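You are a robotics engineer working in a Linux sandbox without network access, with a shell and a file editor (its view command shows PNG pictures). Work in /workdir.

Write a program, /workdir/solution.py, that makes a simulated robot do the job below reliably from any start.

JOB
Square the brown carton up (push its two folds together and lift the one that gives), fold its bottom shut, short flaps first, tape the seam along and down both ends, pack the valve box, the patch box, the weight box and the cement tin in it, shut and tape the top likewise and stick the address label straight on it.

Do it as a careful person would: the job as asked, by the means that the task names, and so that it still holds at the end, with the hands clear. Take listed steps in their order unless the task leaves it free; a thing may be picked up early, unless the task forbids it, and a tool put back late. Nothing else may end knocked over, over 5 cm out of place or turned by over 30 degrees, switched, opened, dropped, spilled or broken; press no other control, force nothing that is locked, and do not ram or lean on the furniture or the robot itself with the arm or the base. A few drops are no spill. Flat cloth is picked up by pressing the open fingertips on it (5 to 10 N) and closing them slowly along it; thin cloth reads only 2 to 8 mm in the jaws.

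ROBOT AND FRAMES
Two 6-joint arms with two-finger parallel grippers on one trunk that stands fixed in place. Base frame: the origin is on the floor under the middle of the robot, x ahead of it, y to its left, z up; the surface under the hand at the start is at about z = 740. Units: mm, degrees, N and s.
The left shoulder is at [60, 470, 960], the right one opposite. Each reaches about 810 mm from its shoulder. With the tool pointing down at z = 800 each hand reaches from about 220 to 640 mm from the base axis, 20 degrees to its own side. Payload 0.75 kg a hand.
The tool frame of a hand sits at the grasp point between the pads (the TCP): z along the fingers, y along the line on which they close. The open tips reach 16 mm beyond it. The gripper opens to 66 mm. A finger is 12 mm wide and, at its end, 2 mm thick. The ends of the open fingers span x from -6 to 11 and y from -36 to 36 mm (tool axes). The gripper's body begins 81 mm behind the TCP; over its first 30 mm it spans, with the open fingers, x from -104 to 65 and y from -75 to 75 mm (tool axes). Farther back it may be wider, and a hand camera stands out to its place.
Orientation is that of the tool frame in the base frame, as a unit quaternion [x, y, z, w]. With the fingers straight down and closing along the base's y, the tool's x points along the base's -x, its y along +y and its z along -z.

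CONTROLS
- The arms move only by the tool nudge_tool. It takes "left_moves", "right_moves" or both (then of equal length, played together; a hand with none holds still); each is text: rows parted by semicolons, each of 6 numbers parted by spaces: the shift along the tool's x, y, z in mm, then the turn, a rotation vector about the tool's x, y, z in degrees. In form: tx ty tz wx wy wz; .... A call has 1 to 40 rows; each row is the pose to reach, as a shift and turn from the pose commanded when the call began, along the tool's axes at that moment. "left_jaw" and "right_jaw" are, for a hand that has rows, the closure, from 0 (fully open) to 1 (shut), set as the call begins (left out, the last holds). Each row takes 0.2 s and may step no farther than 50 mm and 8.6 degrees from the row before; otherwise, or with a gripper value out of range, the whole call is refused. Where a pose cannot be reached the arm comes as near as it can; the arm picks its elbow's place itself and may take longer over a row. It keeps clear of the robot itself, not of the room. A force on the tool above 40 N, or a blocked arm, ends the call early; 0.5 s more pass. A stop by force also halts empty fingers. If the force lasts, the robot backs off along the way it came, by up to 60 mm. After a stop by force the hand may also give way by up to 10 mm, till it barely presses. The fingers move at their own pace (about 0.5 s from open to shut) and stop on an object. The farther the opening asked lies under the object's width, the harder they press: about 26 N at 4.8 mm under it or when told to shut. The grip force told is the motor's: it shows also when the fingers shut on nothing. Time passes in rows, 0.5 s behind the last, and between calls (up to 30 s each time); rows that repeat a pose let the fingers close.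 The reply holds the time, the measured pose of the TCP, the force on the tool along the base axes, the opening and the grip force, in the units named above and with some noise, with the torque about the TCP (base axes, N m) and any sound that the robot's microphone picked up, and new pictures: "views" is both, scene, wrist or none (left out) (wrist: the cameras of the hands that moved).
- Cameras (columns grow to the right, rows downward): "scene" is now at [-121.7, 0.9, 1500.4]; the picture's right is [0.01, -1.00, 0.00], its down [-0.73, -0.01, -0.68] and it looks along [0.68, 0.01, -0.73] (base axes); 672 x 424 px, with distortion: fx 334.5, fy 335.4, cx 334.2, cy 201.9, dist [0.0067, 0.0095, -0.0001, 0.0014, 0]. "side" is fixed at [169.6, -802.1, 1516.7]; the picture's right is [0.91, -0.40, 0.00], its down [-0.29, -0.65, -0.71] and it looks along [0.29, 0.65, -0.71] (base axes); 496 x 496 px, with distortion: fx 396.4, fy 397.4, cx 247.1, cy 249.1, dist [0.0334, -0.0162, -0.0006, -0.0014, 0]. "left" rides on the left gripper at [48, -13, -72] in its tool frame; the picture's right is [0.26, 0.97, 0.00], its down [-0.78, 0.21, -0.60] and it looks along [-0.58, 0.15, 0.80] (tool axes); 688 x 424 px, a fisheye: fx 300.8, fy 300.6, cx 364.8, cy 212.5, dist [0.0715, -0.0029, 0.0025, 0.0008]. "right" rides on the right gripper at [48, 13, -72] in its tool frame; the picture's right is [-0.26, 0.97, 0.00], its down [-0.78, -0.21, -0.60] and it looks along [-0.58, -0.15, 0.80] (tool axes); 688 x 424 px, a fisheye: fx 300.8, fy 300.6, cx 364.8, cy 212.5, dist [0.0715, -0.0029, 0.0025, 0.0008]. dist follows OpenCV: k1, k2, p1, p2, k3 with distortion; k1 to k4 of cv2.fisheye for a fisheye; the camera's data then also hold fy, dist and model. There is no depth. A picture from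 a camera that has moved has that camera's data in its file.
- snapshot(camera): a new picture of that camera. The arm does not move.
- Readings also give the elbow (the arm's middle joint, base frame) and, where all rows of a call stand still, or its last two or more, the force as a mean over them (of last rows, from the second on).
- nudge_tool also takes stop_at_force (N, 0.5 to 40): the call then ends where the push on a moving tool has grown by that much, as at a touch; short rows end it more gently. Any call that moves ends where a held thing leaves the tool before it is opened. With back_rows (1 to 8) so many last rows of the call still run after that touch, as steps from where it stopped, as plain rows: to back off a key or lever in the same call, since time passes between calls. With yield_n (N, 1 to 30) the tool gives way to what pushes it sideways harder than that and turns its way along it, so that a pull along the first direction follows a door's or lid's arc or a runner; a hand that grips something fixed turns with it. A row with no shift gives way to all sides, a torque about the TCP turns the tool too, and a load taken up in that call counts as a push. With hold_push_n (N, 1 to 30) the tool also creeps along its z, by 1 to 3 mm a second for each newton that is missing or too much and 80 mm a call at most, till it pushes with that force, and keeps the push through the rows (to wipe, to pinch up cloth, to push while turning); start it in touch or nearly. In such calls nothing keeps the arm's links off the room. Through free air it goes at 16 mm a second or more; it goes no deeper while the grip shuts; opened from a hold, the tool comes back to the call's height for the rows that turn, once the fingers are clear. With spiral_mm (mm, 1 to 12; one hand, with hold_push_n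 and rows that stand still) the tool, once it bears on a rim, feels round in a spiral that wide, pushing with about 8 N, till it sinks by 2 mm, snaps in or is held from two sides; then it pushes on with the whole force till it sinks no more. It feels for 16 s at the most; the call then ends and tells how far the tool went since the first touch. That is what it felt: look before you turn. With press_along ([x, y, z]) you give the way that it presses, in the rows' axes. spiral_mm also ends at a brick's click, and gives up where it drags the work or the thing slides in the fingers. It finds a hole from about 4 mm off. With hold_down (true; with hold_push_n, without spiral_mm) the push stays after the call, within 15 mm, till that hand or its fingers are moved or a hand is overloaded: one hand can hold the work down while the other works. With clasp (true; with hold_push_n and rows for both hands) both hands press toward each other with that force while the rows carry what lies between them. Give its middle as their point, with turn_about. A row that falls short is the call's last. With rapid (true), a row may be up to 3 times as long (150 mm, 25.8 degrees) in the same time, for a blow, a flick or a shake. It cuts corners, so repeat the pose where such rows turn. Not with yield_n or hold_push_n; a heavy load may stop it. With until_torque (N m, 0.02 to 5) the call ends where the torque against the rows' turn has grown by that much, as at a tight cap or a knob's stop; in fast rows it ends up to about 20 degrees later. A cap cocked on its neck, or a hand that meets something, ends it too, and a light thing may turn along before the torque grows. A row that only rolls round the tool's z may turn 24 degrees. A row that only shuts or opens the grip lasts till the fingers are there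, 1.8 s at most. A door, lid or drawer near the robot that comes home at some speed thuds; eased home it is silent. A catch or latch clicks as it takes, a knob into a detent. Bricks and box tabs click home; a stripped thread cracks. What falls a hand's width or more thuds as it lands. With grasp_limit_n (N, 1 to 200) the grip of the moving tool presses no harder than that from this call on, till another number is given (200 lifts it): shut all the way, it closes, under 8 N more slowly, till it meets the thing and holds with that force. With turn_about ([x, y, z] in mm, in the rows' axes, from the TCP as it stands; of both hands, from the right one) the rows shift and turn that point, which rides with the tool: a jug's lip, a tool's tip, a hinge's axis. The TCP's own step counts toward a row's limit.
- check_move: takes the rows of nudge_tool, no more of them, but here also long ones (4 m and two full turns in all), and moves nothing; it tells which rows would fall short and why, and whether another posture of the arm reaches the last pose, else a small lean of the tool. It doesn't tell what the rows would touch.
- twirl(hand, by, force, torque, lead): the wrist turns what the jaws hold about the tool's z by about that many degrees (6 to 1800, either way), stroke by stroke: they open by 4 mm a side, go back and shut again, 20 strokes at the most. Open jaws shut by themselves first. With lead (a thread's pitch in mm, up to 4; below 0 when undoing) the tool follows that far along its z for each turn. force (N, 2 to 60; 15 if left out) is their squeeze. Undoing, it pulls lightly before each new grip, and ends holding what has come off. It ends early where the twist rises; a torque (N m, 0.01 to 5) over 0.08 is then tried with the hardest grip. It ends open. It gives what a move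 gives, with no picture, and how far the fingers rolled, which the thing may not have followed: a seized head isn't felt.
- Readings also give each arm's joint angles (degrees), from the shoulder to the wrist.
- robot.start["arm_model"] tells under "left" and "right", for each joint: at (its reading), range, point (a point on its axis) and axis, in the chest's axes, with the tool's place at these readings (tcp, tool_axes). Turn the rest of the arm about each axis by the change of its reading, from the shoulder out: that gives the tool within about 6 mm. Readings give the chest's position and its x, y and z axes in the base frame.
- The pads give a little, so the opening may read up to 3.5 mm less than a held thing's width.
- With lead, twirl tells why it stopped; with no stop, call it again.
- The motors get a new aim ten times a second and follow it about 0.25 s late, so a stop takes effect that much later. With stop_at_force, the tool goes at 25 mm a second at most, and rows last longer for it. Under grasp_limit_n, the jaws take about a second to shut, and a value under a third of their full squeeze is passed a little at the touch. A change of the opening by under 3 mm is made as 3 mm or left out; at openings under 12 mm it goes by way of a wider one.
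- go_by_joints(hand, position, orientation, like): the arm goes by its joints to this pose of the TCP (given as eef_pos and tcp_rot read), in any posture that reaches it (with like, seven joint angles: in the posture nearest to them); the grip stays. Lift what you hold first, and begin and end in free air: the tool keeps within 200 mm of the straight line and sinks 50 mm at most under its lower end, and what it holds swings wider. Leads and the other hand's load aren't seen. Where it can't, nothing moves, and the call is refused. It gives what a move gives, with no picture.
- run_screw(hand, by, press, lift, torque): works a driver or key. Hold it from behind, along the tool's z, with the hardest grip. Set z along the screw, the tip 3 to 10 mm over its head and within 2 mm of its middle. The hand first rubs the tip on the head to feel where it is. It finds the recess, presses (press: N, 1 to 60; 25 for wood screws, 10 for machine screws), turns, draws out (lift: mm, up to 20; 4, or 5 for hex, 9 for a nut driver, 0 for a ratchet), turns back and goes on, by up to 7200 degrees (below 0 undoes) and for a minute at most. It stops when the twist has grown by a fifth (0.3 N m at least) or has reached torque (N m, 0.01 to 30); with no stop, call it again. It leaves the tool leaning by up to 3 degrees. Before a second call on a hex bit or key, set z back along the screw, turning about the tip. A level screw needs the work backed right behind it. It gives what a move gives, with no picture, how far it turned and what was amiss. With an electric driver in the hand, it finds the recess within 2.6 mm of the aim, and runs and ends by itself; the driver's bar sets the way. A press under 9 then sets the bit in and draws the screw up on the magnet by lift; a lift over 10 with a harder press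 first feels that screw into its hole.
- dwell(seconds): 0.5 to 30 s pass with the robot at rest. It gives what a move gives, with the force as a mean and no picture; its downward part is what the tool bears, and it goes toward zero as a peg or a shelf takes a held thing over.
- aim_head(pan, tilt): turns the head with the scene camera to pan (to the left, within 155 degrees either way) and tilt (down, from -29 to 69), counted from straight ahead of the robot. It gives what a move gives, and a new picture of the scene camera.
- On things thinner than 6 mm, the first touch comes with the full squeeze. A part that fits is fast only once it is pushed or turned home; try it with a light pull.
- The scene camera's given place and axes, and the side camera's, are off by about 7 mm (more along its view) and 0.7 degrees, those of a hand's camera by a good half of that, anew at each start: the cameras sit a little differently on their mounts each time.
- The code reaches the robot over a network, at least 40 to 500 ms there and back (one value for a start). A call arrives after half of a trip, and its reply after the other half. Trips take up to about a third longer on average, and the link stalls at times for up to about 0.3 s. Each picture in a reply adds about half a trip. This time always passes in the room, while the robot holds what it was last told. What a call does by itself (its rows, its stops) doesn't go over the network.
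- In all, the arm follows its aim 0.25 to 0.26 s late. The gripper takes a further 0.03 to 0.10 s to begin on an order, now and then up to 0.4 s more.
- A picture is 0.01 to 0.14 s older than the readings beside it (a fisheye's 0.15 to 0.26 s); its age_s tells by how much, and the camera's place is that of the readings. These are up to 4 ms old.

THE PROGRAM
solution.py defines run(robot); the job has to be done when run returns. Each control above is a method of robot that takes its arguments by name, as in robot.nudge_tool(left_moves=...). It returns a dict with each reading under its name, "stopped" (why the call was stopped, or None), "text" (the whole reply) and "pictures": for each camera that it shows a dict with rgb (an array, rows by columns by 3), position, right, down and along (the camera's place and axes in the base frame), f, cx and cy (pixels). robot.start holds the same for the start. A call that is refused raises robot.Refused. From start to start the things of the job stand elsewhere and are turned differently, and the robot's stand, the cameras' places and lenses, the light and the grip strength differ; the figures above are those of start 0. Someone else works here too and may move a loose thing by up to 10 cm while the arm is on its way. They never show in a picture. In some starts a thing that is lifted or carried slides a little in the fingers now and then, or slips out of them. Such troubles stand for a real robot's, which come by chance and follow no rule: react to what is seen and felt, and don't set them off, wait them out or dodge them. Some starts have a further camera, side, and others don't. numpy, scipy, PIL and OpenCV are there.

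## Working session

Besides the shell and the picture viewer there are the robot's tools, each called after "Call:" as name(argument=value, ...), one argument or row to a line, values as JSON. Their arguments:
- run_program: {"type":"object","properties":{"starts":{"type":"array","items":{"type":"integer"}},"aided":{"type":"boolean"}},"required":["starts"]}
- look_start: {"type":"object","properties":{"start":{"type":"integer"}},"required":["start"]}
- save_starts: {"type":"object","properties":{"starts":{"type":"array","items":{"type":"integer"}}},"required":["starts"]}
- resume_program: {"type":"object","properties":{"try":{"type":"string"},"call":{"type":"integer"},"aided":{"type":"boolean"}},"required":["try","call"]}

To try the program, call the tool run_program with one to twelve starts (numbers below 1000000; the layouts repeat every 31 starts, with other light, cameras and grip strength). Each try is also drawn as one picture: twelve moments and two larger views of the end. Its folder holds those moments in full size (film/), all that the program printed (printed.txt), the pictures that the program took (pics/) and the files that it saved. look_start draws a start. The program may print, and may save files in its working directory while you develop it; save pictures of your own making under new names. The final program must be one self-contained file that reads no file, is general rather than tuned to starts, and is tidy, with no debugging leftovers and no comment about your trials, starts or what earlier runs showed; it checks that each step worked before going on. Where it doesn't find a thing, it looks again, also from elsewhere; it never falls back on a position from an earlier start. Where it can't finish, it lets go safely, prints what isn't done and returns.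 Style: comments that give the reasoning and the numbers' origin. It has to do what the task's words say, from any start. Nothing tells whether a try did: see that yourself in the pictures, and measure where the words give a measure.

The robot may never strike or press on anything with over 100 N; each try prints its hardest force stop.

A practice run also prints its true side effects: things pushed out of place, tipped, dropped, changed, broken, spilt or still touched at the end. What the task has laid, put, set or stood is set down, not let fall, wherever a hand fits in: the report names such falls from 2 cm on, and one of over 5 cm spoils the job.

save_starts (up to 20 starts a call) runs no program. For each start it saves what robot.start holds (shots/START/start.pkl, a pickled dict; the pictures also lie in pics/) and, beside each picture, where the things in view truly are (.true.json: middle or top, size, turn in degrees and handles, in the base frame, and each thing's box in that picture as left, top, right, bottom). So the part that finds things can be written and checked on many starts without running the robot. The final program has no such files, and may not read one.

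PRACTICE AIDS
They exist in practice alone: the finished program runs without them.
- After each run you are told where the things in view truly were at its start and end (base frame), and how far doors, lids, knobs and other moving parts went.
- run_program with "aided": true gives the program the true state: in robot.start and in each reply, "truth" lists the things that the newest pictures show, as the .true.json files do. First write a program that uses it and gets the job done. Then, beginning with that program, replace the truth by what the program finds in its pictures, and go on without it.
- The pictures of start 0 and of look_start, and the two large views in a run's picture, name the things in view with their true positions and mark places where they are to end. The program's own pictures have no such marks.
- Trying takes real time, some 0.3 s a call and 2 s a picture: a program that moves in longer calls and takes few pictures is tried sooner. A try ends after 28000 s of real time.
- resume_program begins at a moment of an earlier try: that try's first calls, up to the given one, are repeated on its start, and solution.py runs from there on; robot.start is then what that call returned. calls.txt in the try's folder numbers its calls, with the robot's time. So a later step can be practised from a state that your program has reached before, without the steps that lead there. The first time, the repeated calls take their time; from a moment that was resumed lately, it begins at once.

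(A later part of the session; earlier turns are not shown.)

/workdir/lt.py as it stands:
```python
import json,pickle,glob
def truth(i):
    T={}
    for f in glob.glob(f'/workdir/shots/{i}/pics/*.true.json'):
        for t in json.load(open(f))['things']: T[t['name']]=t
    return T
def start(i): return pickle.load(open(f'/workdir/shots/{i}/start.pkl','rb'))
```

```bash
cd /workdir && ls && wc -l src/*.py
```

```text
an1.py
an10.py
an11.py
an2.py
an3.py
an4.py
an5.py
an6.py
an7.py
an8.py
an9.py
base.py
build.py
calib.py
cam.py
dev.py
devtail.py
dry.py
dry3.py
dryall.sh
e1.py
e10.py
e11.py
e12.py
e13.py
e14.py
e2.py
e3.py
e4.py
e5.py
e6.py
e7.py
e8.py
e9.py
ed.py
exp0.py
exp1.py
exp10.py
exp11.py
exp12.py
exp13.py
exp14.py
exp15.py
exp16.py
exp17.py
exp18.py
exp19.py
exp2.py
exp20.py
exp21.py
exp22.py
exp23.py
exp24.py
exp25.py
exp26.py
exp27.py
exp3.py
exp4.py
exp40.py
exp41.py
exp5.py
exp6.py
exp7.py
exp8.py
exp9.py
feas.py
kin.py
last.sh
lay.py
lg.sh
lint.py
log.txt
lt.py
mk.py
mock.py
mont.py
peek.py
pics
runs
s1.py
s2.py
shots
solution.py
src
src_096
src_114
start0
t0.py
t1.py
t10.py
t11.py
t12.py
t13.py
t14.py
t15.py
t16.py
t17.py
t18.py
t19.py
t2.py
t20.py
t21.py
t22.py
t23.py
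t24.py
t25.py
t26.py
t27.py
t28.py
t29.py
t3.py
t30.py
t31.py
t32.py
t33.py
t34.py
t35.py
t36.py
t37.py
t38.py
t39.py
t4.py
t40.py
t41.py
t42.py
t43.py
t44.py
t45.py
t46.py
t47.py
t48.py
t49.py
t5.py
t50.py
t51.py
t52.py
t6.py
t7.py
t8.py
t9.py
v
x1.py
x2.py
x3.py
x4.py
x5.py
x_l1.py
x_l2.py
x_p.py
xb.py
   237 src/a_geometry.py
   291 src/b_view.py
   304 src/c_robot.py
   208 src/d_things.py
   240 src/e_room.py
   279 src/f_moves.py
   580 src/g_job.py
   502 src/h_job.py
  2641 total
```

```bash
cd /workdir && python3 build.py dev tries=4 letgo=1 && cat build.py lg.sh && cat dev.py devtail.py | head -120
```

```text
2754 lines
# build.py final | build.py dev [stop=K] [from=RUN[_start]:STAGE] [exp=file] [letgo=1]
import sys,glob,pickle,base64,zlib,re
src=''.join(open(f).read() for f in sorted(glob.glob('/workdir/src/*.py')))
opt=dict(a.split('=') for a in sys.argv[2:])
if sys.argv[1]=='final':
    # lines that end in "# dev" are logging for development only
    src=''.join(l for l in src.splitlines(True) if not l.rstrip().endswith('# dev'))
else:
    res=None
    if 'from' in opt:
        r,k=opt['from'].split(':'); d=glob.glob('/workdir/runs/%s*'%r); assert len(d)==1,d
        b=open('%s/stage%02d.pkl'%(d[0],int(k)),'rb').read(); res=base64.b64encode(zlib.compress(b))
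        print('resume try',d[0].split('/')[-1],'call',pickle.loads(b)[1])
    src+=open('/workdir/devtail.py').read()+'RESUME = %r\nSTOP = %s\nLETGO = %s\nTRIES = %s\n'%(res,opt.get('stop',99),opt.get('letgo',0),opt.get('tries',4))
    if 'exp' in opt: src+=open(opt['exp']).read()
open('/workdir/solution.py','w').write(src); compile(src,'solution.py','exec'); print(len(src.splitlines()),'lines')
#!/bin/bash
# lg.sh run [pattern] [width]
cat /workdir/runs/$1*/log.txt | grep -v "nudge_tool *heard" | grep -E "${2:-.}" | sed "s/ [lrfk][bt]=-\?[0-9]*\b//g; s/  */ /g; s/\[ /[/g; s/\. / /g" | cut -c1-${3:-150}
exec(open('/workdir/base.py').read()); exec(open('/workdir/cam.py').read())
import json,glob,pickle,os,sys
from lt import truth,start
np.set_printoptions(precision=1,suppress=True,linewidth=200)
def load(f):
    f=f[:-4] if f.endswith('.png') else f
    d=json.load(open(f+'.json')); d['rgb']=cv2.imread(f+'.png')[:,:,::-1].copy(); return View(d)
def ortho(v,z,x0,x1,y0,y1,s=2.0,grid=20):
    xs=np.arange(x1,x0,-1/s); ys=np.arange(y1,y0,-1/s)
    P=np.stack(np.broadcast_arrays(xs[:,None],ys[None,:],z*1.0),-1)
    im=v.sample(P)[:,:,::-1].copy()
    if grid:
        for x in range(int(np.ceil(x0/grid)*grid),int(x1),grid):
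            r=min(int((x1-x)*s),im.shape[0]-1); im[r,::3]=(255,255,0); cv2.putText(im,str(x),(0,r),0,0.35,(0,255,255),1)
        for k,y in enumerate(range(int(np.ceil(y0/grid)*grid),int(y1),grid)):
            c=min(int((y1-y)*s),im.shape[1]-1); im[::3,c]=(255,255,0); cv2.putText(im,str(y),(c-12,10+10*(k%2)),0,0.35,(0,255,255),1)
    return im
def save(ims,name='a',cols=None):
    cols=cols or len(ims)
    h=max(i.shape[0] for i in ims); w=max(i.shape[1] for i in ims)
    ims=[cv2.copyMakeBorder(i,0,h-i.shape[0],0,w-i.shape[1],0) for i in ims]
    while len(ims)%cols: ims.append(np.zeros((h,w,3),np.uint8))
    cv2.imwrite(f'/workdir/v/{name}.png',np.vstack([np.hstack(ims[k:k+cols]) for k in range(0,len(ims),cols)]))


# ======== development harness (not part of the final program)
import base64, pickle, time, traceback, zlib
np.set_printoptions(precision=1, suppress=True, linewidth=220)
LOG = open("log.txt", "w")
def log(*a):
    print("#%d" % Spy.n, *a, file=LOG); LOG.flush()
class Spy:
    n = 0; T = {}
    def __init__(s, robot):
        s.r = robot; s.start = robot.start; s.Refused = robot.Refused; s.note(robot.start)
    def note(s, o):
        if o.get("pictures") and "truth" in o:
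            Spy.T = {t["name"] + ("2" if t["name"] == "spare tape roll" and t["centre"][1] < -100 else ""): t for t in o["truth"]}
            pickle.dump(Spy.T, open("truth%03d.pkl" % Spy.n, "wb"))
    def __getattr__(s, name):
        def f(**k):
            try: o = getattr(s.r, name)(**k)
            except s.r.Refused as e:
                log("REFUSED", name, str(e)[:200]); raise
            Spy.n += 1; s.note(o)
            extra = [l for l in o["text"].split("\n") if not l.startswith(("t:", "left_", "right_", "chest", "head", "left joints", "right joints", "taken", "stop", "picture", "scene", "left:", "right:"))]
            if extra or o.get("stopped"): log(name, str(o.get("stopped") or "")[:90], " | ".join(extra)[:200], *([o[h + "_ft_force"] for h in (L, R)] if o.get("stopped") else []))
            return o
        return f
def freeze(o):
    if isinstance(o, (Spy, View)): return None
    if isinstance(o, dict): return {k: freeze(v) for k, v in o.items() if k != "reply"}
    if type(o) in (list, tuple): return type(o)(freeze(v) for v in o)
    if type(o).__name__ in globals() and hasattr(o, "__dict__"): return {"__class__": type(o).__name__, **freeze(vars(o))}
    return o
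def thaw(o):
    if isinstance(o, dict):
        d = {k: thaw(v) for k, v in o.items() if k != "__class__"}
        if "__class__" not in o: return d
        c = globals()[o["__class__"]]; x = c.__new__(c); vars(x).update(d); return x
    if type(o) in (list, tuple): return type(o)(thaw(v) for v in o)
    return o
def truth_carton(T):
    th = None
    for n, s in (("left", 1), ("right", 1), ("back", -1)):
        t = T.get("brown carton %s wall" % n)
        if t: th = t["now"] if s > 0 else 180 - t["now"]
    if th is None: th = 90
    c, s = cos(th), sin(th)
    v = vec(-c, s, 0); n = vec(s, c, 0)
    mid = {"front": -85 * v - 1.75 * Y, "back": 85 * v + 1.75 * Y, "left": 120 * X + 1.75 * n, "right": -120 * X - 1.75 * n}
    a, b = [], []
    for k, m in mid.items():
        t = T.get("brown carton" if k == "front" else "brown carton %s wall" % k)
        if t: a.append(m); b.append(t["centre"])
        for e, sg in (("top", 1), ("bottom", -1)):
            t = T.get("brown carton %s %s flap" % (k, e))
            if t: a.append(m + sg * Z * (51 if k in ("front", "back") else 47)); b.append(t["pivot"])
    if len(a) < 3: return None, th
    a, b = np.array(a), np.array(b, float)
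    r = Rotation.align_vectors(b - b.mean(0), a - a.mean(0))[0].as_matrix()
    return pose(b.mean(0) - r @ a.mean(0), r), th
def carton_words():
    T = Spy.T; K, th = truth_carton(T)
    if K is None: return "no carton in truth"
    fl = " ".join("%s%s=%d" % (k[0] if k != "back" else "k", e[0], T["brown carton %s %s flap" % (k, e)]["now"]) for e in ("bottom", "top") for k in ("left", "right", "front", "back") if "brown carton %s %s flap" % (k, e) in T)
    return "K %s yaw %.1f l_z %.2f h_z %.2f th %.0f %s" % (K[:3, 3], wrap(yaw_of(K) - 90, 180), K[2, 0], K[2, 2], th, fl)
def rep(tag="", hands=(L, R)):
    for h in hands:
        a = JOB.bot.arm[h]
        log(tag, h[0], "at", a.pose[:3, 3], "err", a.pose[:3, 3] - a.aim[:3, 3], logr(a.pose[:3, :3] @ a.aim[:3, :3].T), "F", a.force, "w", a.width)
def kt(tag=""):
    JOB.bot.see(); log(tag, carton_words())
_see = Bot.see
def see(self, camera="scene"):
    v = _see(self, camera)
    cv2.imwrite("s%03d_%s.png" % (Spy.n, camera), v.rgb[:, :, ::-1])
    pickle.dump(({k: x for k, x in vars(v).items() if k not in ("rgb", "tone")}, self.casts[camera], {h: a.pose for h, a in self.arm.items()}), open("s%03d_%s.pkl" % (Spy.n, camera), "wb"))
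    return v
Bot.see = see
_print = print
def print(*a, **k):
    if "file" not in k: log("PRINT", *a)
    _print(*a, **k)
def run(robot):
    global JOB
    spy = Spy(robot); first = 0
    if RESUME:
        first, Spy.n, zero, state = pickle.loads(zlib.decompress(base64.b64decode(RESUME)))
        ZERO.update(zero); JOB = thaw(state); JOB.bot.robot = spy; vars(JOB).setdefault("skew", 0); vars(JOB).setdefault("shut", False); first > 14 and setattr(JOB, "taping_spot", at_level(shifted(JOB.taping_spot, max(0, 400 - JOB.taping_spot[0, 3]) * X), ON_BOTTOM)); [vars(a).setdefault("adrift", False) for a in JOB.bot.arm.values()]; JOB.bot.heard = []; JOB.bot.take(robot.start)
    else:
        JOB = Job(spy)
    steps = JOB.steps()
    names = [w for w, _ in steps]
    for k in range(first, len(steps)):
        if k >= STOP: break
        t0 = time.process_time()
        try:
            JOB.attempt(steps[k][1], TRIES)
        except Exception as e:
```

Call:
run_program(
  starts=[57,58,51,59,60,61],
  aided=true,
)

```text
start 57: the program ran to its end; ended at 1248 s after 616 calls; force stops 0; side effects: none; picture: runs/119_start57/film.png
truly, at the start (base frame, mm): brown carton middle [438.0, -158.0, 742.0], turned -104.0 degrees; valve box middle [375.0, 105.0, 761.0], turned -75.0 degrees; brown carton inside top [395.0, -147.0, 828.0], turned -104.0 degrees; patch box middle [347.0, 258.0, 756.0], turned 142.0 degrees; weight box middle [529.0, 217.0, 757.0], turned 47.0 degrees; cement tin middle [478.0, 73.0, 766.0], turned -132.0 degrees; address label middle [585.0, 82.0, 815.0], turned -100.0 degrees; brown carton left bottom flap middle [360.0, -102.0, 749.0], turned to 0.0 degrees (shut 90.0, open 0.0); brown carton front bottom flap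 middle [347.0, -135.0, 742.0], turned to 0.0 degrees (shut 90.0, open 0.0); brown carton left wall middle [447.0, -124.0, 749.0], turned to 2.0 degrees (shut 90.0, open 0.0); brown carton back bottom flap middle [306.0, -300.0, 752.0], turned to 0.0 degrees (shut 90.0, open 0.0); brown carton back wall middle [397.0, -323.0, 752.0], turned to 178.0 degrees (shut 90.0, open 0.0); brown carton left top flap middle [534.0, -146.0, 749.0], turned to 0.0 degrees (shut 90.0, open 0.0); brown carton front top flap middle [529.0, -181.0, 742.0], turned to 0.0 degrees (shut 90.0, open 0.0); brown carton back top flap middle [488.0, -345.0, 752.0], turned to 0.0 degrees (shut 90.0, open 0.0); label feeder middle [611.0, 78.0, 777.0], turned -100.0 degrees
truly, at the end (base frame, mm): brown carton middle [489.0, -120.0, 792.0], turned -53.0 degrees; valve box middle [488.0, -191.0, 768.0], turned -53.0 degrees; brown carton inside top [420.0, -172.0, 748.0], turned -53.0 degrees; patch box middle [371.0, -175.0, 763.0], turned 131.0 degrees; weight box middle [428.0, -118.0, 764.0], turned -51.0 degrees; cement tin middle [425.0, -238.0, 773.0], turned -109.0 degrees; address label middle [458.0, -152.0, 845.0], turned -143.0 degrees; brown carton right top flap middle [468.0, -237.0, 839.0], turned to 90.0 degrees (shut 90.0, open 0.0); brown carton back top flap middle [387.0, -201.0, 843.0], turned to 90.1 degrees (shut 90.0, open 0.0); brown carton front top flap middle [455.0, -146.0, 843.0], turned to 90.3 degrees (shut 90.0, open 0.0); brown carton right wall middle [494.0, -271.0, 792.0], turned to 88.8 degrees (shut 90.0, open 0.0)
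truly, parts that move: brown carton left bottom flap turns from 90 (shut) to 0 (open) degrees: 0 at the start, 0 to 113.5 on the way, 89.7 at the end; brown carton front bottom flap turns from 90 (shut) to 0 (open) degrees: 0 at the start, -1.5 to 90.3 on the way, 90 at the end; brown carton left wall turns from 90 (shut) to 0 (open) degrees: 2 at the start, 2 to 133.1 on the way, 88.8 at the end; brown carton back bottom flap turns from 90 (shut) to 0 (open) degrees: 0 at the start, -1.5 to 90.3 on the way, 90 at the end; brown carton back wall turns from 90 (shut) to 0 (open) degrees: 178 at the start, 46.9 to 178 on the way, 91.2 at the end; brown carton left top flap turns from 90 (shut) to 0 (open) degrees: 0 at the start, 0 to 116 on the way, 90 at the end; brown carton front top flap turns from 90 (shut) to 0 (open) degrees: 0 at the start, -1.3 to 90.3 on the way, 90.3 at the end; brown carton back top flap turns from 90 (shut) to 0 (open) degrees: 0 at the start, 0 to 90.3 on the way, 90.1 at the end
reached step 21

start 58: the program ran to its end; ended at 1378 s after 648 calls; force stops 0; side effects: none; picture: runs/119_start58/film.png
truly, at the start (base frame, mm): brown carton middle [427.0, -199.0, 742.0], turned -103.0 degrees; valve box middle [310.0, -1.0, 761.0], turned -17.0 degrees; brown carton inside top [383.0, -189.0, 828.0], turned -103.0 degrees; patch box middle [321.0, 117.0, 756.0], turned 119.0 degrees; weight box middle [422.0, 90.0, 757.0], turned 16.0 degrees; cement tin middle [407.0, -4.0, 766.0], turned 113.0 degrees; address label middle [559.0, 18.0, 815.0], turned -70.0 degrees; brown carton front bottom flap middle [335.0, -178.0, 742.0], turned to 0.0 degrees (shut 90.0, open 0.0); brown carton left bottom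 flap middle [347.0, -144.0, 749.0], turned to 0.0 degrees (shut 90.0, open 0.0); brown carton left wall middle [435.0, -165.0, 749.0], turned to 2.0 degrees (shut 90.0, open 0.0); brown carton back bottom flap middle [297.0, -343.0, 752.0], turned to 0.0 degrees (shut 90.0, open 0.0); brown carton back wall middle [388.0, -364.0, 752.0], turned to 178.0 degrees (shut 90.0, open 0.0); brown carton right bottom flap middle [293.0, -378.0, 745.0], turned to -0.0 degrees (shut 90.0, open 0.0); brown carton left top flap middle [522.0, -185.0, 749.0], turned to 0.0 degrees (shut 90.0, open 0.0); brown carton front top flap middle [518.0, -220.0, 742.0], turned to 0.0 degrees (shut 90.0, open 0.0); brown carton back top flap middle [479.0, -386.0, 752.0], turned to 0.0 degrees (shut 90.0, open 0.0)
truly, at the end (base frame, mm): brown carton middle [466.0, -134.0, 792.0], turned -52.0 degrees; valve box middle [463.0, -209.0, 768.0], turned -56.0 degrees; brown carton inside top [398.0, -188.0, 748.0], turned -52.0 degrees; patch box middle [349.0, -187.0, 763.0], turned -51.0 degrees; weight box middle [401.0, -133.0, 764.0], turned 133.0 degrees; cement tin middle [404.0, -257.0, 773.0], turned 84.0 degrees; address label middle [436.0, -169.0, 845.0], turned -141.0 degrees; brown carton right top flap middle [447.0, -250.0, 839.0], turned to 90.0 degrees (shut 90.0, open 0.0); brown carton back top flap middle [364.0, -215.0, 843.0], turned to 90.1 degrees (shut 90.0, open 0.0); brown carton front top flap middle [432.0, -161.0, 843.0], turned to 90.3 degrees (shut 90.0, open 0.0); brown carton right wall middle [474.0, -284.0, 792.0], turned to 90.1 degrees (shut 90.0, open 0.0)
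truly, parts that move: brown carton front bottom flap turns from 90 (shut) to 0 (open) degrees: 0 at the start, -3.1 to 90.3 on the way, 90 at the end; brown carton left bottom flap turns from 90 (shut) to 0 (open) degrees: 0 at the start, 0 to 114.9 on the way, 89.7 at the end; brown carton left wall turns from 90 (shut) to 0 (open) degrees: 2 at the start, 2 to 135 on the way, 90.1 at the end; brown carton back bottom flap turns from 90 (shut) to 0 (open) degrees: 0 at the start, -1.7 to 90.3 on the way, 90 at the end; brown carton back wall turns from 90 (shut) to 0 (open) degrees: 178 at the start, 45 to 178 on the way, 89.9 at the end; brown carton right bottom flap turns from 90 (shut) to 0 (open) degrees: -0 at the start, -0 to 121.4 on the way, 89.7 at the end; brown carton left top flap turns from 90 (shut) to 0 (open) degrees: 0 at the start, 0 to 112.9 on the way, 90 at the end; brown carton front top flap turns from 90 (shut) to 0 (open) degrees: 0 at the start, -0.7 to 90.3 on the way, 90.3 at the end
reached step 21

start 51: the program ran to its end; ended at 1007 s after 487 calls; force stops 0; side effects: none; picture: runs/119_start51/film.png
truly, at the start (base frame, mm): brown carton middle [396.0, -129.0, 742.0], turned -98.0 degrees; valve box middle [470.0, 227.0, 761.0], turned 78.0 degrees; brown carton inside top [352.0, -123.0, 828.0], turned -98.0 degrees; patch box middle [335.0, 97.0, 756.0], turned -9.0 degrees; weight box middle [341.0, 291.0, 757.0], turned -93.0 degrees; cement tin middle [437.0, 81.0, 766.0], turned -34.0 degrees; address label middle [582.0, 108.0, 815.0], turned -111.0 degrees; brown carton left bottom flap middle [312.0, -82.0, 749.0], turned to 0.0 degrees (shut 90.0, open 0.0); brown carton front bottom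 flap middle [303.0, -116.0, 742.0], turned to 0.0 degrees (shut 90.0, open 0.0); brown carton left wall middle [401.0, -94.0, 749.0], turned to 2.0 degrees (shut 90.0, open 0.0); brown carton back bottom flap middle [280.0, -284.0, 752.0], turned to 0.0 degrees (shut 90.0, open 0.0); brown carton back wall middle [373.0, -297.0, 752.0], turned to 178.0 degrees (shut 90.0, open 0.0); brown carton left top flap middle [490.0, -106.0, 749.0], turned to 0.0 degrees (shut 90.0, open 0.0); brown carton front top flap middle [489.0, -142.0, 742.0], turned to 0.0 degrees (shut 90.0, open 0.0); brown carton right bottom flap middle [279.0, -320.0, 745.0], turned to -0.0 degrees (shut 90.0, open 0.0); brown carton right wall middle [368.0, -332.0, 745.0], turned to 2.0 degrees (shut 90.0, open 0.0)
truly, at the end (base frame, mm): brown carton middle [487.0, -121.0, 792.0], turned -51.0 degrees; valve box middle [484.0, -193.0, 768.0], turned -52.0 degrees; brown carton inside top [419.0, -175.0, 748.0], turned -51.0 degrees; patch box middle [365.0, -162.0, 763.0], turned -57.0 degrees; weight box middle [341.0, 291.0, 757.0], turned -93.0 degrees; cement tin middle [378.0, 196.0, 766.0], turned -34.0 degrees; address label middle [582.0, 108.0, 815.0], turned -111.0 degrees; brown carton right top flap middle [495.0, -271.0, 882.0], turned to 0.0 degrees (shut 90.0, open 0.0); brown carton back top flap middle [353.0, -230.0, 886.0], turned to 1.3 degrees (shut 90.0, open 0.0); brown carton front top flap middle [487.0, -121.0, 886.0], turned to 0.2 degrees (shut 90.0, open 0.0); brown carton left top flap middle [343.0, -80.0, 882.0], turned to -0.0 degrees (shut 90.0, open 0.0)
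truly, parts that move: brown carton left bottom flap turns from 90 (shut) to 0 (open) degrees: 0 at the start, 0 to 116.6 on the way, 89.7 at the end; brown carton front bottom flap turns from 90 (shut) to 0 (open) degrees: 0 at the start, -1.5 to 90.3 on the way, 90 at the end; brown carton left wall turns from 90 (shut) to 0 (open) degrees: 2 at the start, 2 to 132.7 on the way, 89.4 at the end; brown carton back bottom flap turns from 90 (shut) to 0 (open) degrees: 0 at the start, -1.5 to 90.3 on the way, 90 at the end; brown carton back wall turns from 90 (shut) to 0 (open) degrees: 178 at the start, 47.3 to 178 on the way, 90.6 at the end; brown carton left top flap turns from 90 (shut) to 0 (open) degrees: 0 at the start, 0 to 0 on the way, -0 at the end; brown carton front top flap turns from 90 (shut) to 0 (open) degrees: 0 at the start, -1.5 to 1.7 on the way, 0.2 at the end; brown carton right bottom flap turns from 90 (shut) to 0 (open) degrees: -0 at the start, -0 to 118.4 on the way, 89.7 at the end
again: the patch box isn't in the carton [('pack', 2530)]
again: no way to take the patch box [('pack', 2509), ('take', 1804)]
again: no way to take the patch box [('pack', 2509), ('take', 1804)]
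again: no way to take the patch box [('pack', 2509), ('take', 1804)]
FAILED 11 pack the patch box Trouble('no way to take the patch box')

start 59: the program ran to its end; ended at 1302 s after 669 calls; force stops 0; side effects: none; picture: runs/119_start59/film.png
truly, at the start (base frame, mm): brown carton middle [440.0, -215.0, 742.0], turned -90.0 degrees; valve box middle [321.0, -2.0, 761.0], turned 17.0 degrees; brown carton inside top [395.0, -215.0, 828.0], turned -90.0 degrees; patch box middle [306.0, 87.0, 756.0], turned 172.0 degrees; weight box middle [437.0, 145.0, 757.0], turned -31.0 degrees; cement tin middle [424.0, -18.0, 766.0], turned 8.0 degrees; address label middle [555.0, 30.0, 815.0], turned -90.0 degrees; brown carton back wall middle [440.0, -385.0, 752.0], turned to 178.0 degrees (shut 90.0, open 0.0); brown carton right wall middle [440.0, -420.0, 745.0], turned to 2.0 degrees (shut 90.0, open 0.0); brown carton back top flap middle [534.0, -385.0, 752.0], turned to 0.0 degrees (shut 90.0, open 0.0); brown carton back bottom flap middle [346.0, -385.0, 752.0], turned to 0.0 degrees (shut 90.0, open 0.0); brown carton right top flap middle [530.0, -420.0, 745.0], turned to -0.0 degrees (shut 90.0, open 0.0); brown carton right bottom flap middle [350.0, -420.0, 745.0], turned to -0.0 degrees (shut 90.0, open 0.0); spare tape roll middle [470.0, 250.0, 764.0], turned -90.0 degrees; label feeder middle [581.0, 30.0, 777.0], turned -90.0 degrees; brown carton left bottom flap middle [350.0, -180.0, 749.0], turned to 0.0 degrees (shut 90.0, open 0.0)
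truly, at the end (base frame, mm): brown carton middle [466.0, -130.0, 792.0], turned -53.0 degrees; valve box middle [471.0, -199.0, 768.0], turned -64.0 degrees; brown carton inside top [397.0, -182.0, 748.0], turned -53.0 degrees; patch box middle [346.0, -173.0, 763.0], turned 129.0 degrees; weight box middle [405.0, -128.0, 764.0], turned -51.0 degrees; cement tin middle [403.0, -243.0, 773.0], turned -28.0 degrees; address label middle [435.0, -158.0, 845.0], turned -143.0 degrees; brown carton right top flap middle [444.0, -248.0, 839.0], turned to 90.0 degrees (shut 90.0, open 0.0); brown carton back top flap middle [364.0, -212.0, 843.0], turned to 90.1 degrees (shut 90.0, open 0.0); brown carton front top flap middle [431.0, -156.0, 843.0], turned to 90.3 degrees (shut 90.0, open 0.0); brown carton right wall middle [471.0, -282.0, 792.0], turned to 88.3 degrees (shut 90.0, open 0.0)
truly, parts that move: brown carton back wall turns from 90 (shut) to 0 (open) degrees: 178 at the start, 46 to 178 on the way, 91.7 at the end; brown carton right wall turns from 90 (shut) to 0 (open) degrees: 2 at the start, 2 to 134 on the way, 88.3 at the end; brown carton back top flap turns from 90 (shut) to 0 (open) degrees: 0 at the start, -0.1 to 90.3 on the way, 90.1 at the end; brown carton back bottom flap turns from 90 (shut) to 0 (open) degrees: 0 at the start, 0 to 90.3 on the way, 90 at the end; brown carton right top flap turns from 90 (shut) to 0 (open) degrees: -0 at the start, -0 to 116.7 on the way, 90 at the end; brown carton right bottom flap turns from 90 (shut) to 0 (open) degrees: -0 at the start, -0 to 121.7 on the way, 89.7 at the end; brown carton left bottom flap turns from 90 (shut) to 0 (open) degrees: 0 at the start, 0 to 112.4 on the way, 89.7 at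 the end; brown carton front bottom flap turns from 90 (shut) to 0 (open) degrees: 0 at the start, 0 to 90.3 on the way, 90 at the end
again: the patch box isn't in the jaws [('make_room', 1868), ('take', 1833)]
again: the left hand has lost what it held [('make_room', 1868), ('set_down', 1847), ('travel', 1238)]
reached step 21

start 60: the program ran to its end; ended at 1377 s after 704 calls; force stops 0; side effects: none; picture: runs/119_start60/film.png
truly, at the start (base frame, mm): valve box middle [355.0, 37.0, 761.0], turned 76.0 degrees; brown carton inside top [487.0, -156.0, 828.0], turned -90.0 degrees; patch box middle [380.0, 197.0, 756.0], turned 2.0 degrees; weight box middle [509.0, 167.0, 757.0], turned 4.0 degrees; cement tin middle [459.0, 40.0, 766.0], turned 43.0 degrees; address label middle [588.0, 49.0, 815.0], turned -81.0 degrees; spare tape roll middle [520.0, 300.0, 764.0], turned -90.0 degrees; label feeder middle [614.0, 53.0, 777.0], turned -81.0 degrees; brown carton left bottom flap middle [442.0, -121.0, 749.0], turned to 0.0 degrees (shut 90.0, open 0.0); brown carton front bottom flap middle [438.0, -156.0, 742.0], turned to 0.0 degrees (shut 90.0, open 0.0); brown carton left wall middle [532.0, -121.0, 749.0], turned to 2.0 degrees (shut 90.0, open 0.0); brown carton back bottom flap middle [437.0, -326.0, 752.0], turned to 0.0 degrees (shut 90.0, open 0.0); brown carton right bottom flap middle [441.0, -361.0, 745.0], turned to -0.0 degrees (shut 90.0, open 0.0); brown carton left top flap middle [622.0, -122.0, 749.0], turned to 0.0 degrees (shut 90.0, open 0.0); brown carton back wall middle [531.0, -326.0, 752.0], turned to 178.0 degrees (shut 90.0, open 0.0); brown carton front top flap middle [625.0, -157.0,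 742.0], turned to 0.0 degrees (shut 90.0, open 0.0)
truly, at the end (base frame, mm): brown carton middle [482.0, -114.0, 792.0], turned -53.0 degrees; valve box middle [482.0, -192.0, 768.0], turned 125.0 degrees; brown carton inside top [413.0, -167.0, 748.0], turned -53.0 degrees; patch box middle [358.0, -168.0, 763.0], turned -54.0 degrees; weight box middle [426.0, -122.0, 763.0], turned -53.0 degrees; cement tin middle [414.0, -233.0, 773.0], turned 51.0 degrees; address label middle [453.0, -146.0, 845.0], turned -142.0 degrees; brown carton right top flap middle [461.0, -233.0, 839.0], turned to 90.0 degrees (shut 90.0, open 0.0); brown carton back top flap middle [382.0, -198.0, 843.0], turned to 90.1 degrees (shut 90.0, open 0.0); brown carton front top flap middle [448.0, -140.0, 843.0], turned to 90.3 degrees (shut 90.0, open 0.0); brown carton right wall middle [489.0, -266.0, 792.0], turned to 87.8 degrees (shut 90.0, open 0.0)
truly, parts that move: brown carton left bottom flap turns from 90 (shut) to 0 (open) degrees: 0 at the start, 0 to 111.5 on the way, 89.7 at the end; brown carton front bottom flap turns from 90 (shut) to 0 (open) degrees: 0 at the start, -0.5 to 90.3 on the way, 90 at the end; brown carton left wall turns from 90 (shut) to 0 (open) degrees: 2 at the start, 2 to 132.6 on the way, 87.8 at the end; brown carton back bottom flap turns from 90 (shut) to 0 (open) degrees: 0 at the start, -2.1 to 90.3 on the way, 90 at the end; brown carton right bottom flap turns from 90 (shut) to 0 (open) degrees: -0 at the start, -0.1 to 121.2 on the way, 89.7 at the end; brown carton left top flap turns from 90 (shut) to 0 (open) degrees: 0 at the start, 0 to 114.6 on the way, 90 at the end; brown carton back wall turns from 90 (shut) to 0 (open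) degrees: 178 at the start, 47.4 to 178 on the way, 92.2 at the end; brown carton front top flap turns from 90 (shut) to 0 (open) degrees: 0 at the start, -1.9 to 90.3 on the way, 90.3 at the end
again: the valve box isn't in the jaws [('make_room', 1868), ('take', 1833)]
again: the left hand has lost what it held [('pack', 2511), ('take', 1836), ('move', 760)]
reached step 21

start 61: the program ran to its end; ended at 1568 s after 799 calls; force stops 1, the hardest at 40 N; side effects: none; picture: runs/119_start61/film.png
truly, at the start (base frame, mm): brown carton middle [422.0, -121.0, 742.0], turned -88.0 degrees; valve box middle [309.0, 78.0, 761.0], turned -156.0 degrees; brown carton inside top [377.0, -123.0, 828.0], turned -88.0 degrees; patch box middle [336.0, 202.0, 756.0], turned 124.0 degrees; weight box middle [451.0, 237.0, 757.0], turned 159.0 degrees; cement tin middle [414.0, 82.0, 766.0], turned 55.0 degrees; address label middle [551.0, 187.0, 815.0], turned -96.0 degrees; brown carton left bottom flap middle [330.0, -90.0, 749.0], turned to 0.0 degrees (shut 90.0, open 0.0); brown carton front bottom flap middle [328.0, -125.0, 742.0], turned to 0.0 degrees (shut 90.0, open 0.0); brown carton left wall middle [420.0, -86.0, 749.0], turned to 2.0 degrees (shut 90.0, open 0.0); brown carton back bottom flap middle [335.0, -295.0, 752.0], turned to 0.0 degrees (shut 90.0, open 0.0); brown carton back wall middle [429.0, -291.0, 752.0], turned to 178.0 degrees (shut 90.0, open 0.0); brown carton right bottom flap middle [341.0, -330.0, 745.0], turned to -0.0 degrees (shut 90.0, open 0.0); brown carton left top flap middle [510.0, -82.0, 749.0], turned to 0.0 degrees (shut 90.0, open 0.0); brown carton right wall middle [431.0, -326.0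, 745.0], turned to 2.0 degrees (shut 90.0, open 0.0); brown carton front top flap middle [516.0, -117.0, 742.0], turned to 0.0 degrees (shut 90.0, open 0.0)
truly, at the end (base frame, mm): brown carton middle [552.0, -100.0, 792.0], turned -68.0 degrees; valve box middle [532.0, -183.0, 768.0], turned 107.0 degrees; brown carton inside top [471.0, -133.0, 748.0], turned -68.0 degrees; patch box middle [422.0, -109.0, 763.0], turned 114.0 degrees; weight box middle [495.0, -81.0, 764.0], turned 110.0 degrees; cement tin middle [460.0, -207.0, 773.0], turned 71.0 degrees; address label middle [551.0, 187.0, 815.0], turned -96.0 degrees; brown carton back top flap middle [423.0, -155.0, 869.0], turned to 52.4 degrees (shut 90.0, open 0.0); brown carton right top flap middle [501.0, -207.0, 841.0], turned to 88.1 degrees (shut 90.0, open 0.0); brown carton front top flap middle [520.0, -113.0, 869.0], turned to 52.4 degrees (shut 90.0, open 0.0)
truly, parts that move: brown carton left bottom flap turns from 90 (shut) to 0 (open) degrees: 0 at the start, 0 to 118 on the way, 89.7 at the end; brown carton front bottom flap turns from 90 (shut) to 0 (open) degrees: 0 at the start, 0 to 90.3 on the way, 90 at the end; brown carton left wall turns from 90 (shut) to 0 (open) degrees: 2 at the start, 2 to 131.4 on the way, 89.1 at the end; brown carton back bottom flap turns from 90 (shut) to 0 (open) degrees: 0 at the start, -1.4 to 90.3 on the way, 90 at the end; brown carton back wall turns from 90 (shut) to 0 (open) degrees: 178 at the start, 48.6 to 178 on the way, 90.9 at the end; brown carton right bottom flap turns from 90 (shut) to 0 (open) degrees: -0 at the start, -0.1 to 118.5 on the way, 89.7 at the end; brown carton left top flap turns from 90 (shut) to 0 (open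) degrees: 0 at the start, 0 to 120.1 on the way, 88.1 at the end; brown carton right wall turns from 90 (shut) to 0 (open) degrees: 2 at the start, 2 to 131.4 on the way, 89.1 at the end
again: the left hand has lost what it held [('pack', 2511), ('take', 1836), ('move', 760)]
again: the right hand has lost what it held [('lay_tape', 2364), ('take_gun', 2236), ('move', 760)]
again: a move was stopped in row 12 (left hand): the force on the tool passed its limit at 40 N (the readings are from after the stop); the commanded pose is now the measured one [('lay_tape', 2362), ('hold_for_taping', 2354), ('fold_long', 2120)]
again: the carton won't slide to its place [('lay_tape', 2362), ('hold_for_taping', 2350), ('see_flaps', 2047)]
again: the carton won't slide to its place [('lay_tape', 2362), ('hold_for_taping', 2350), ('see_flaps', 2047)]
FAILED 17 tape the top Trouble("the carton won't slide to its place")
```

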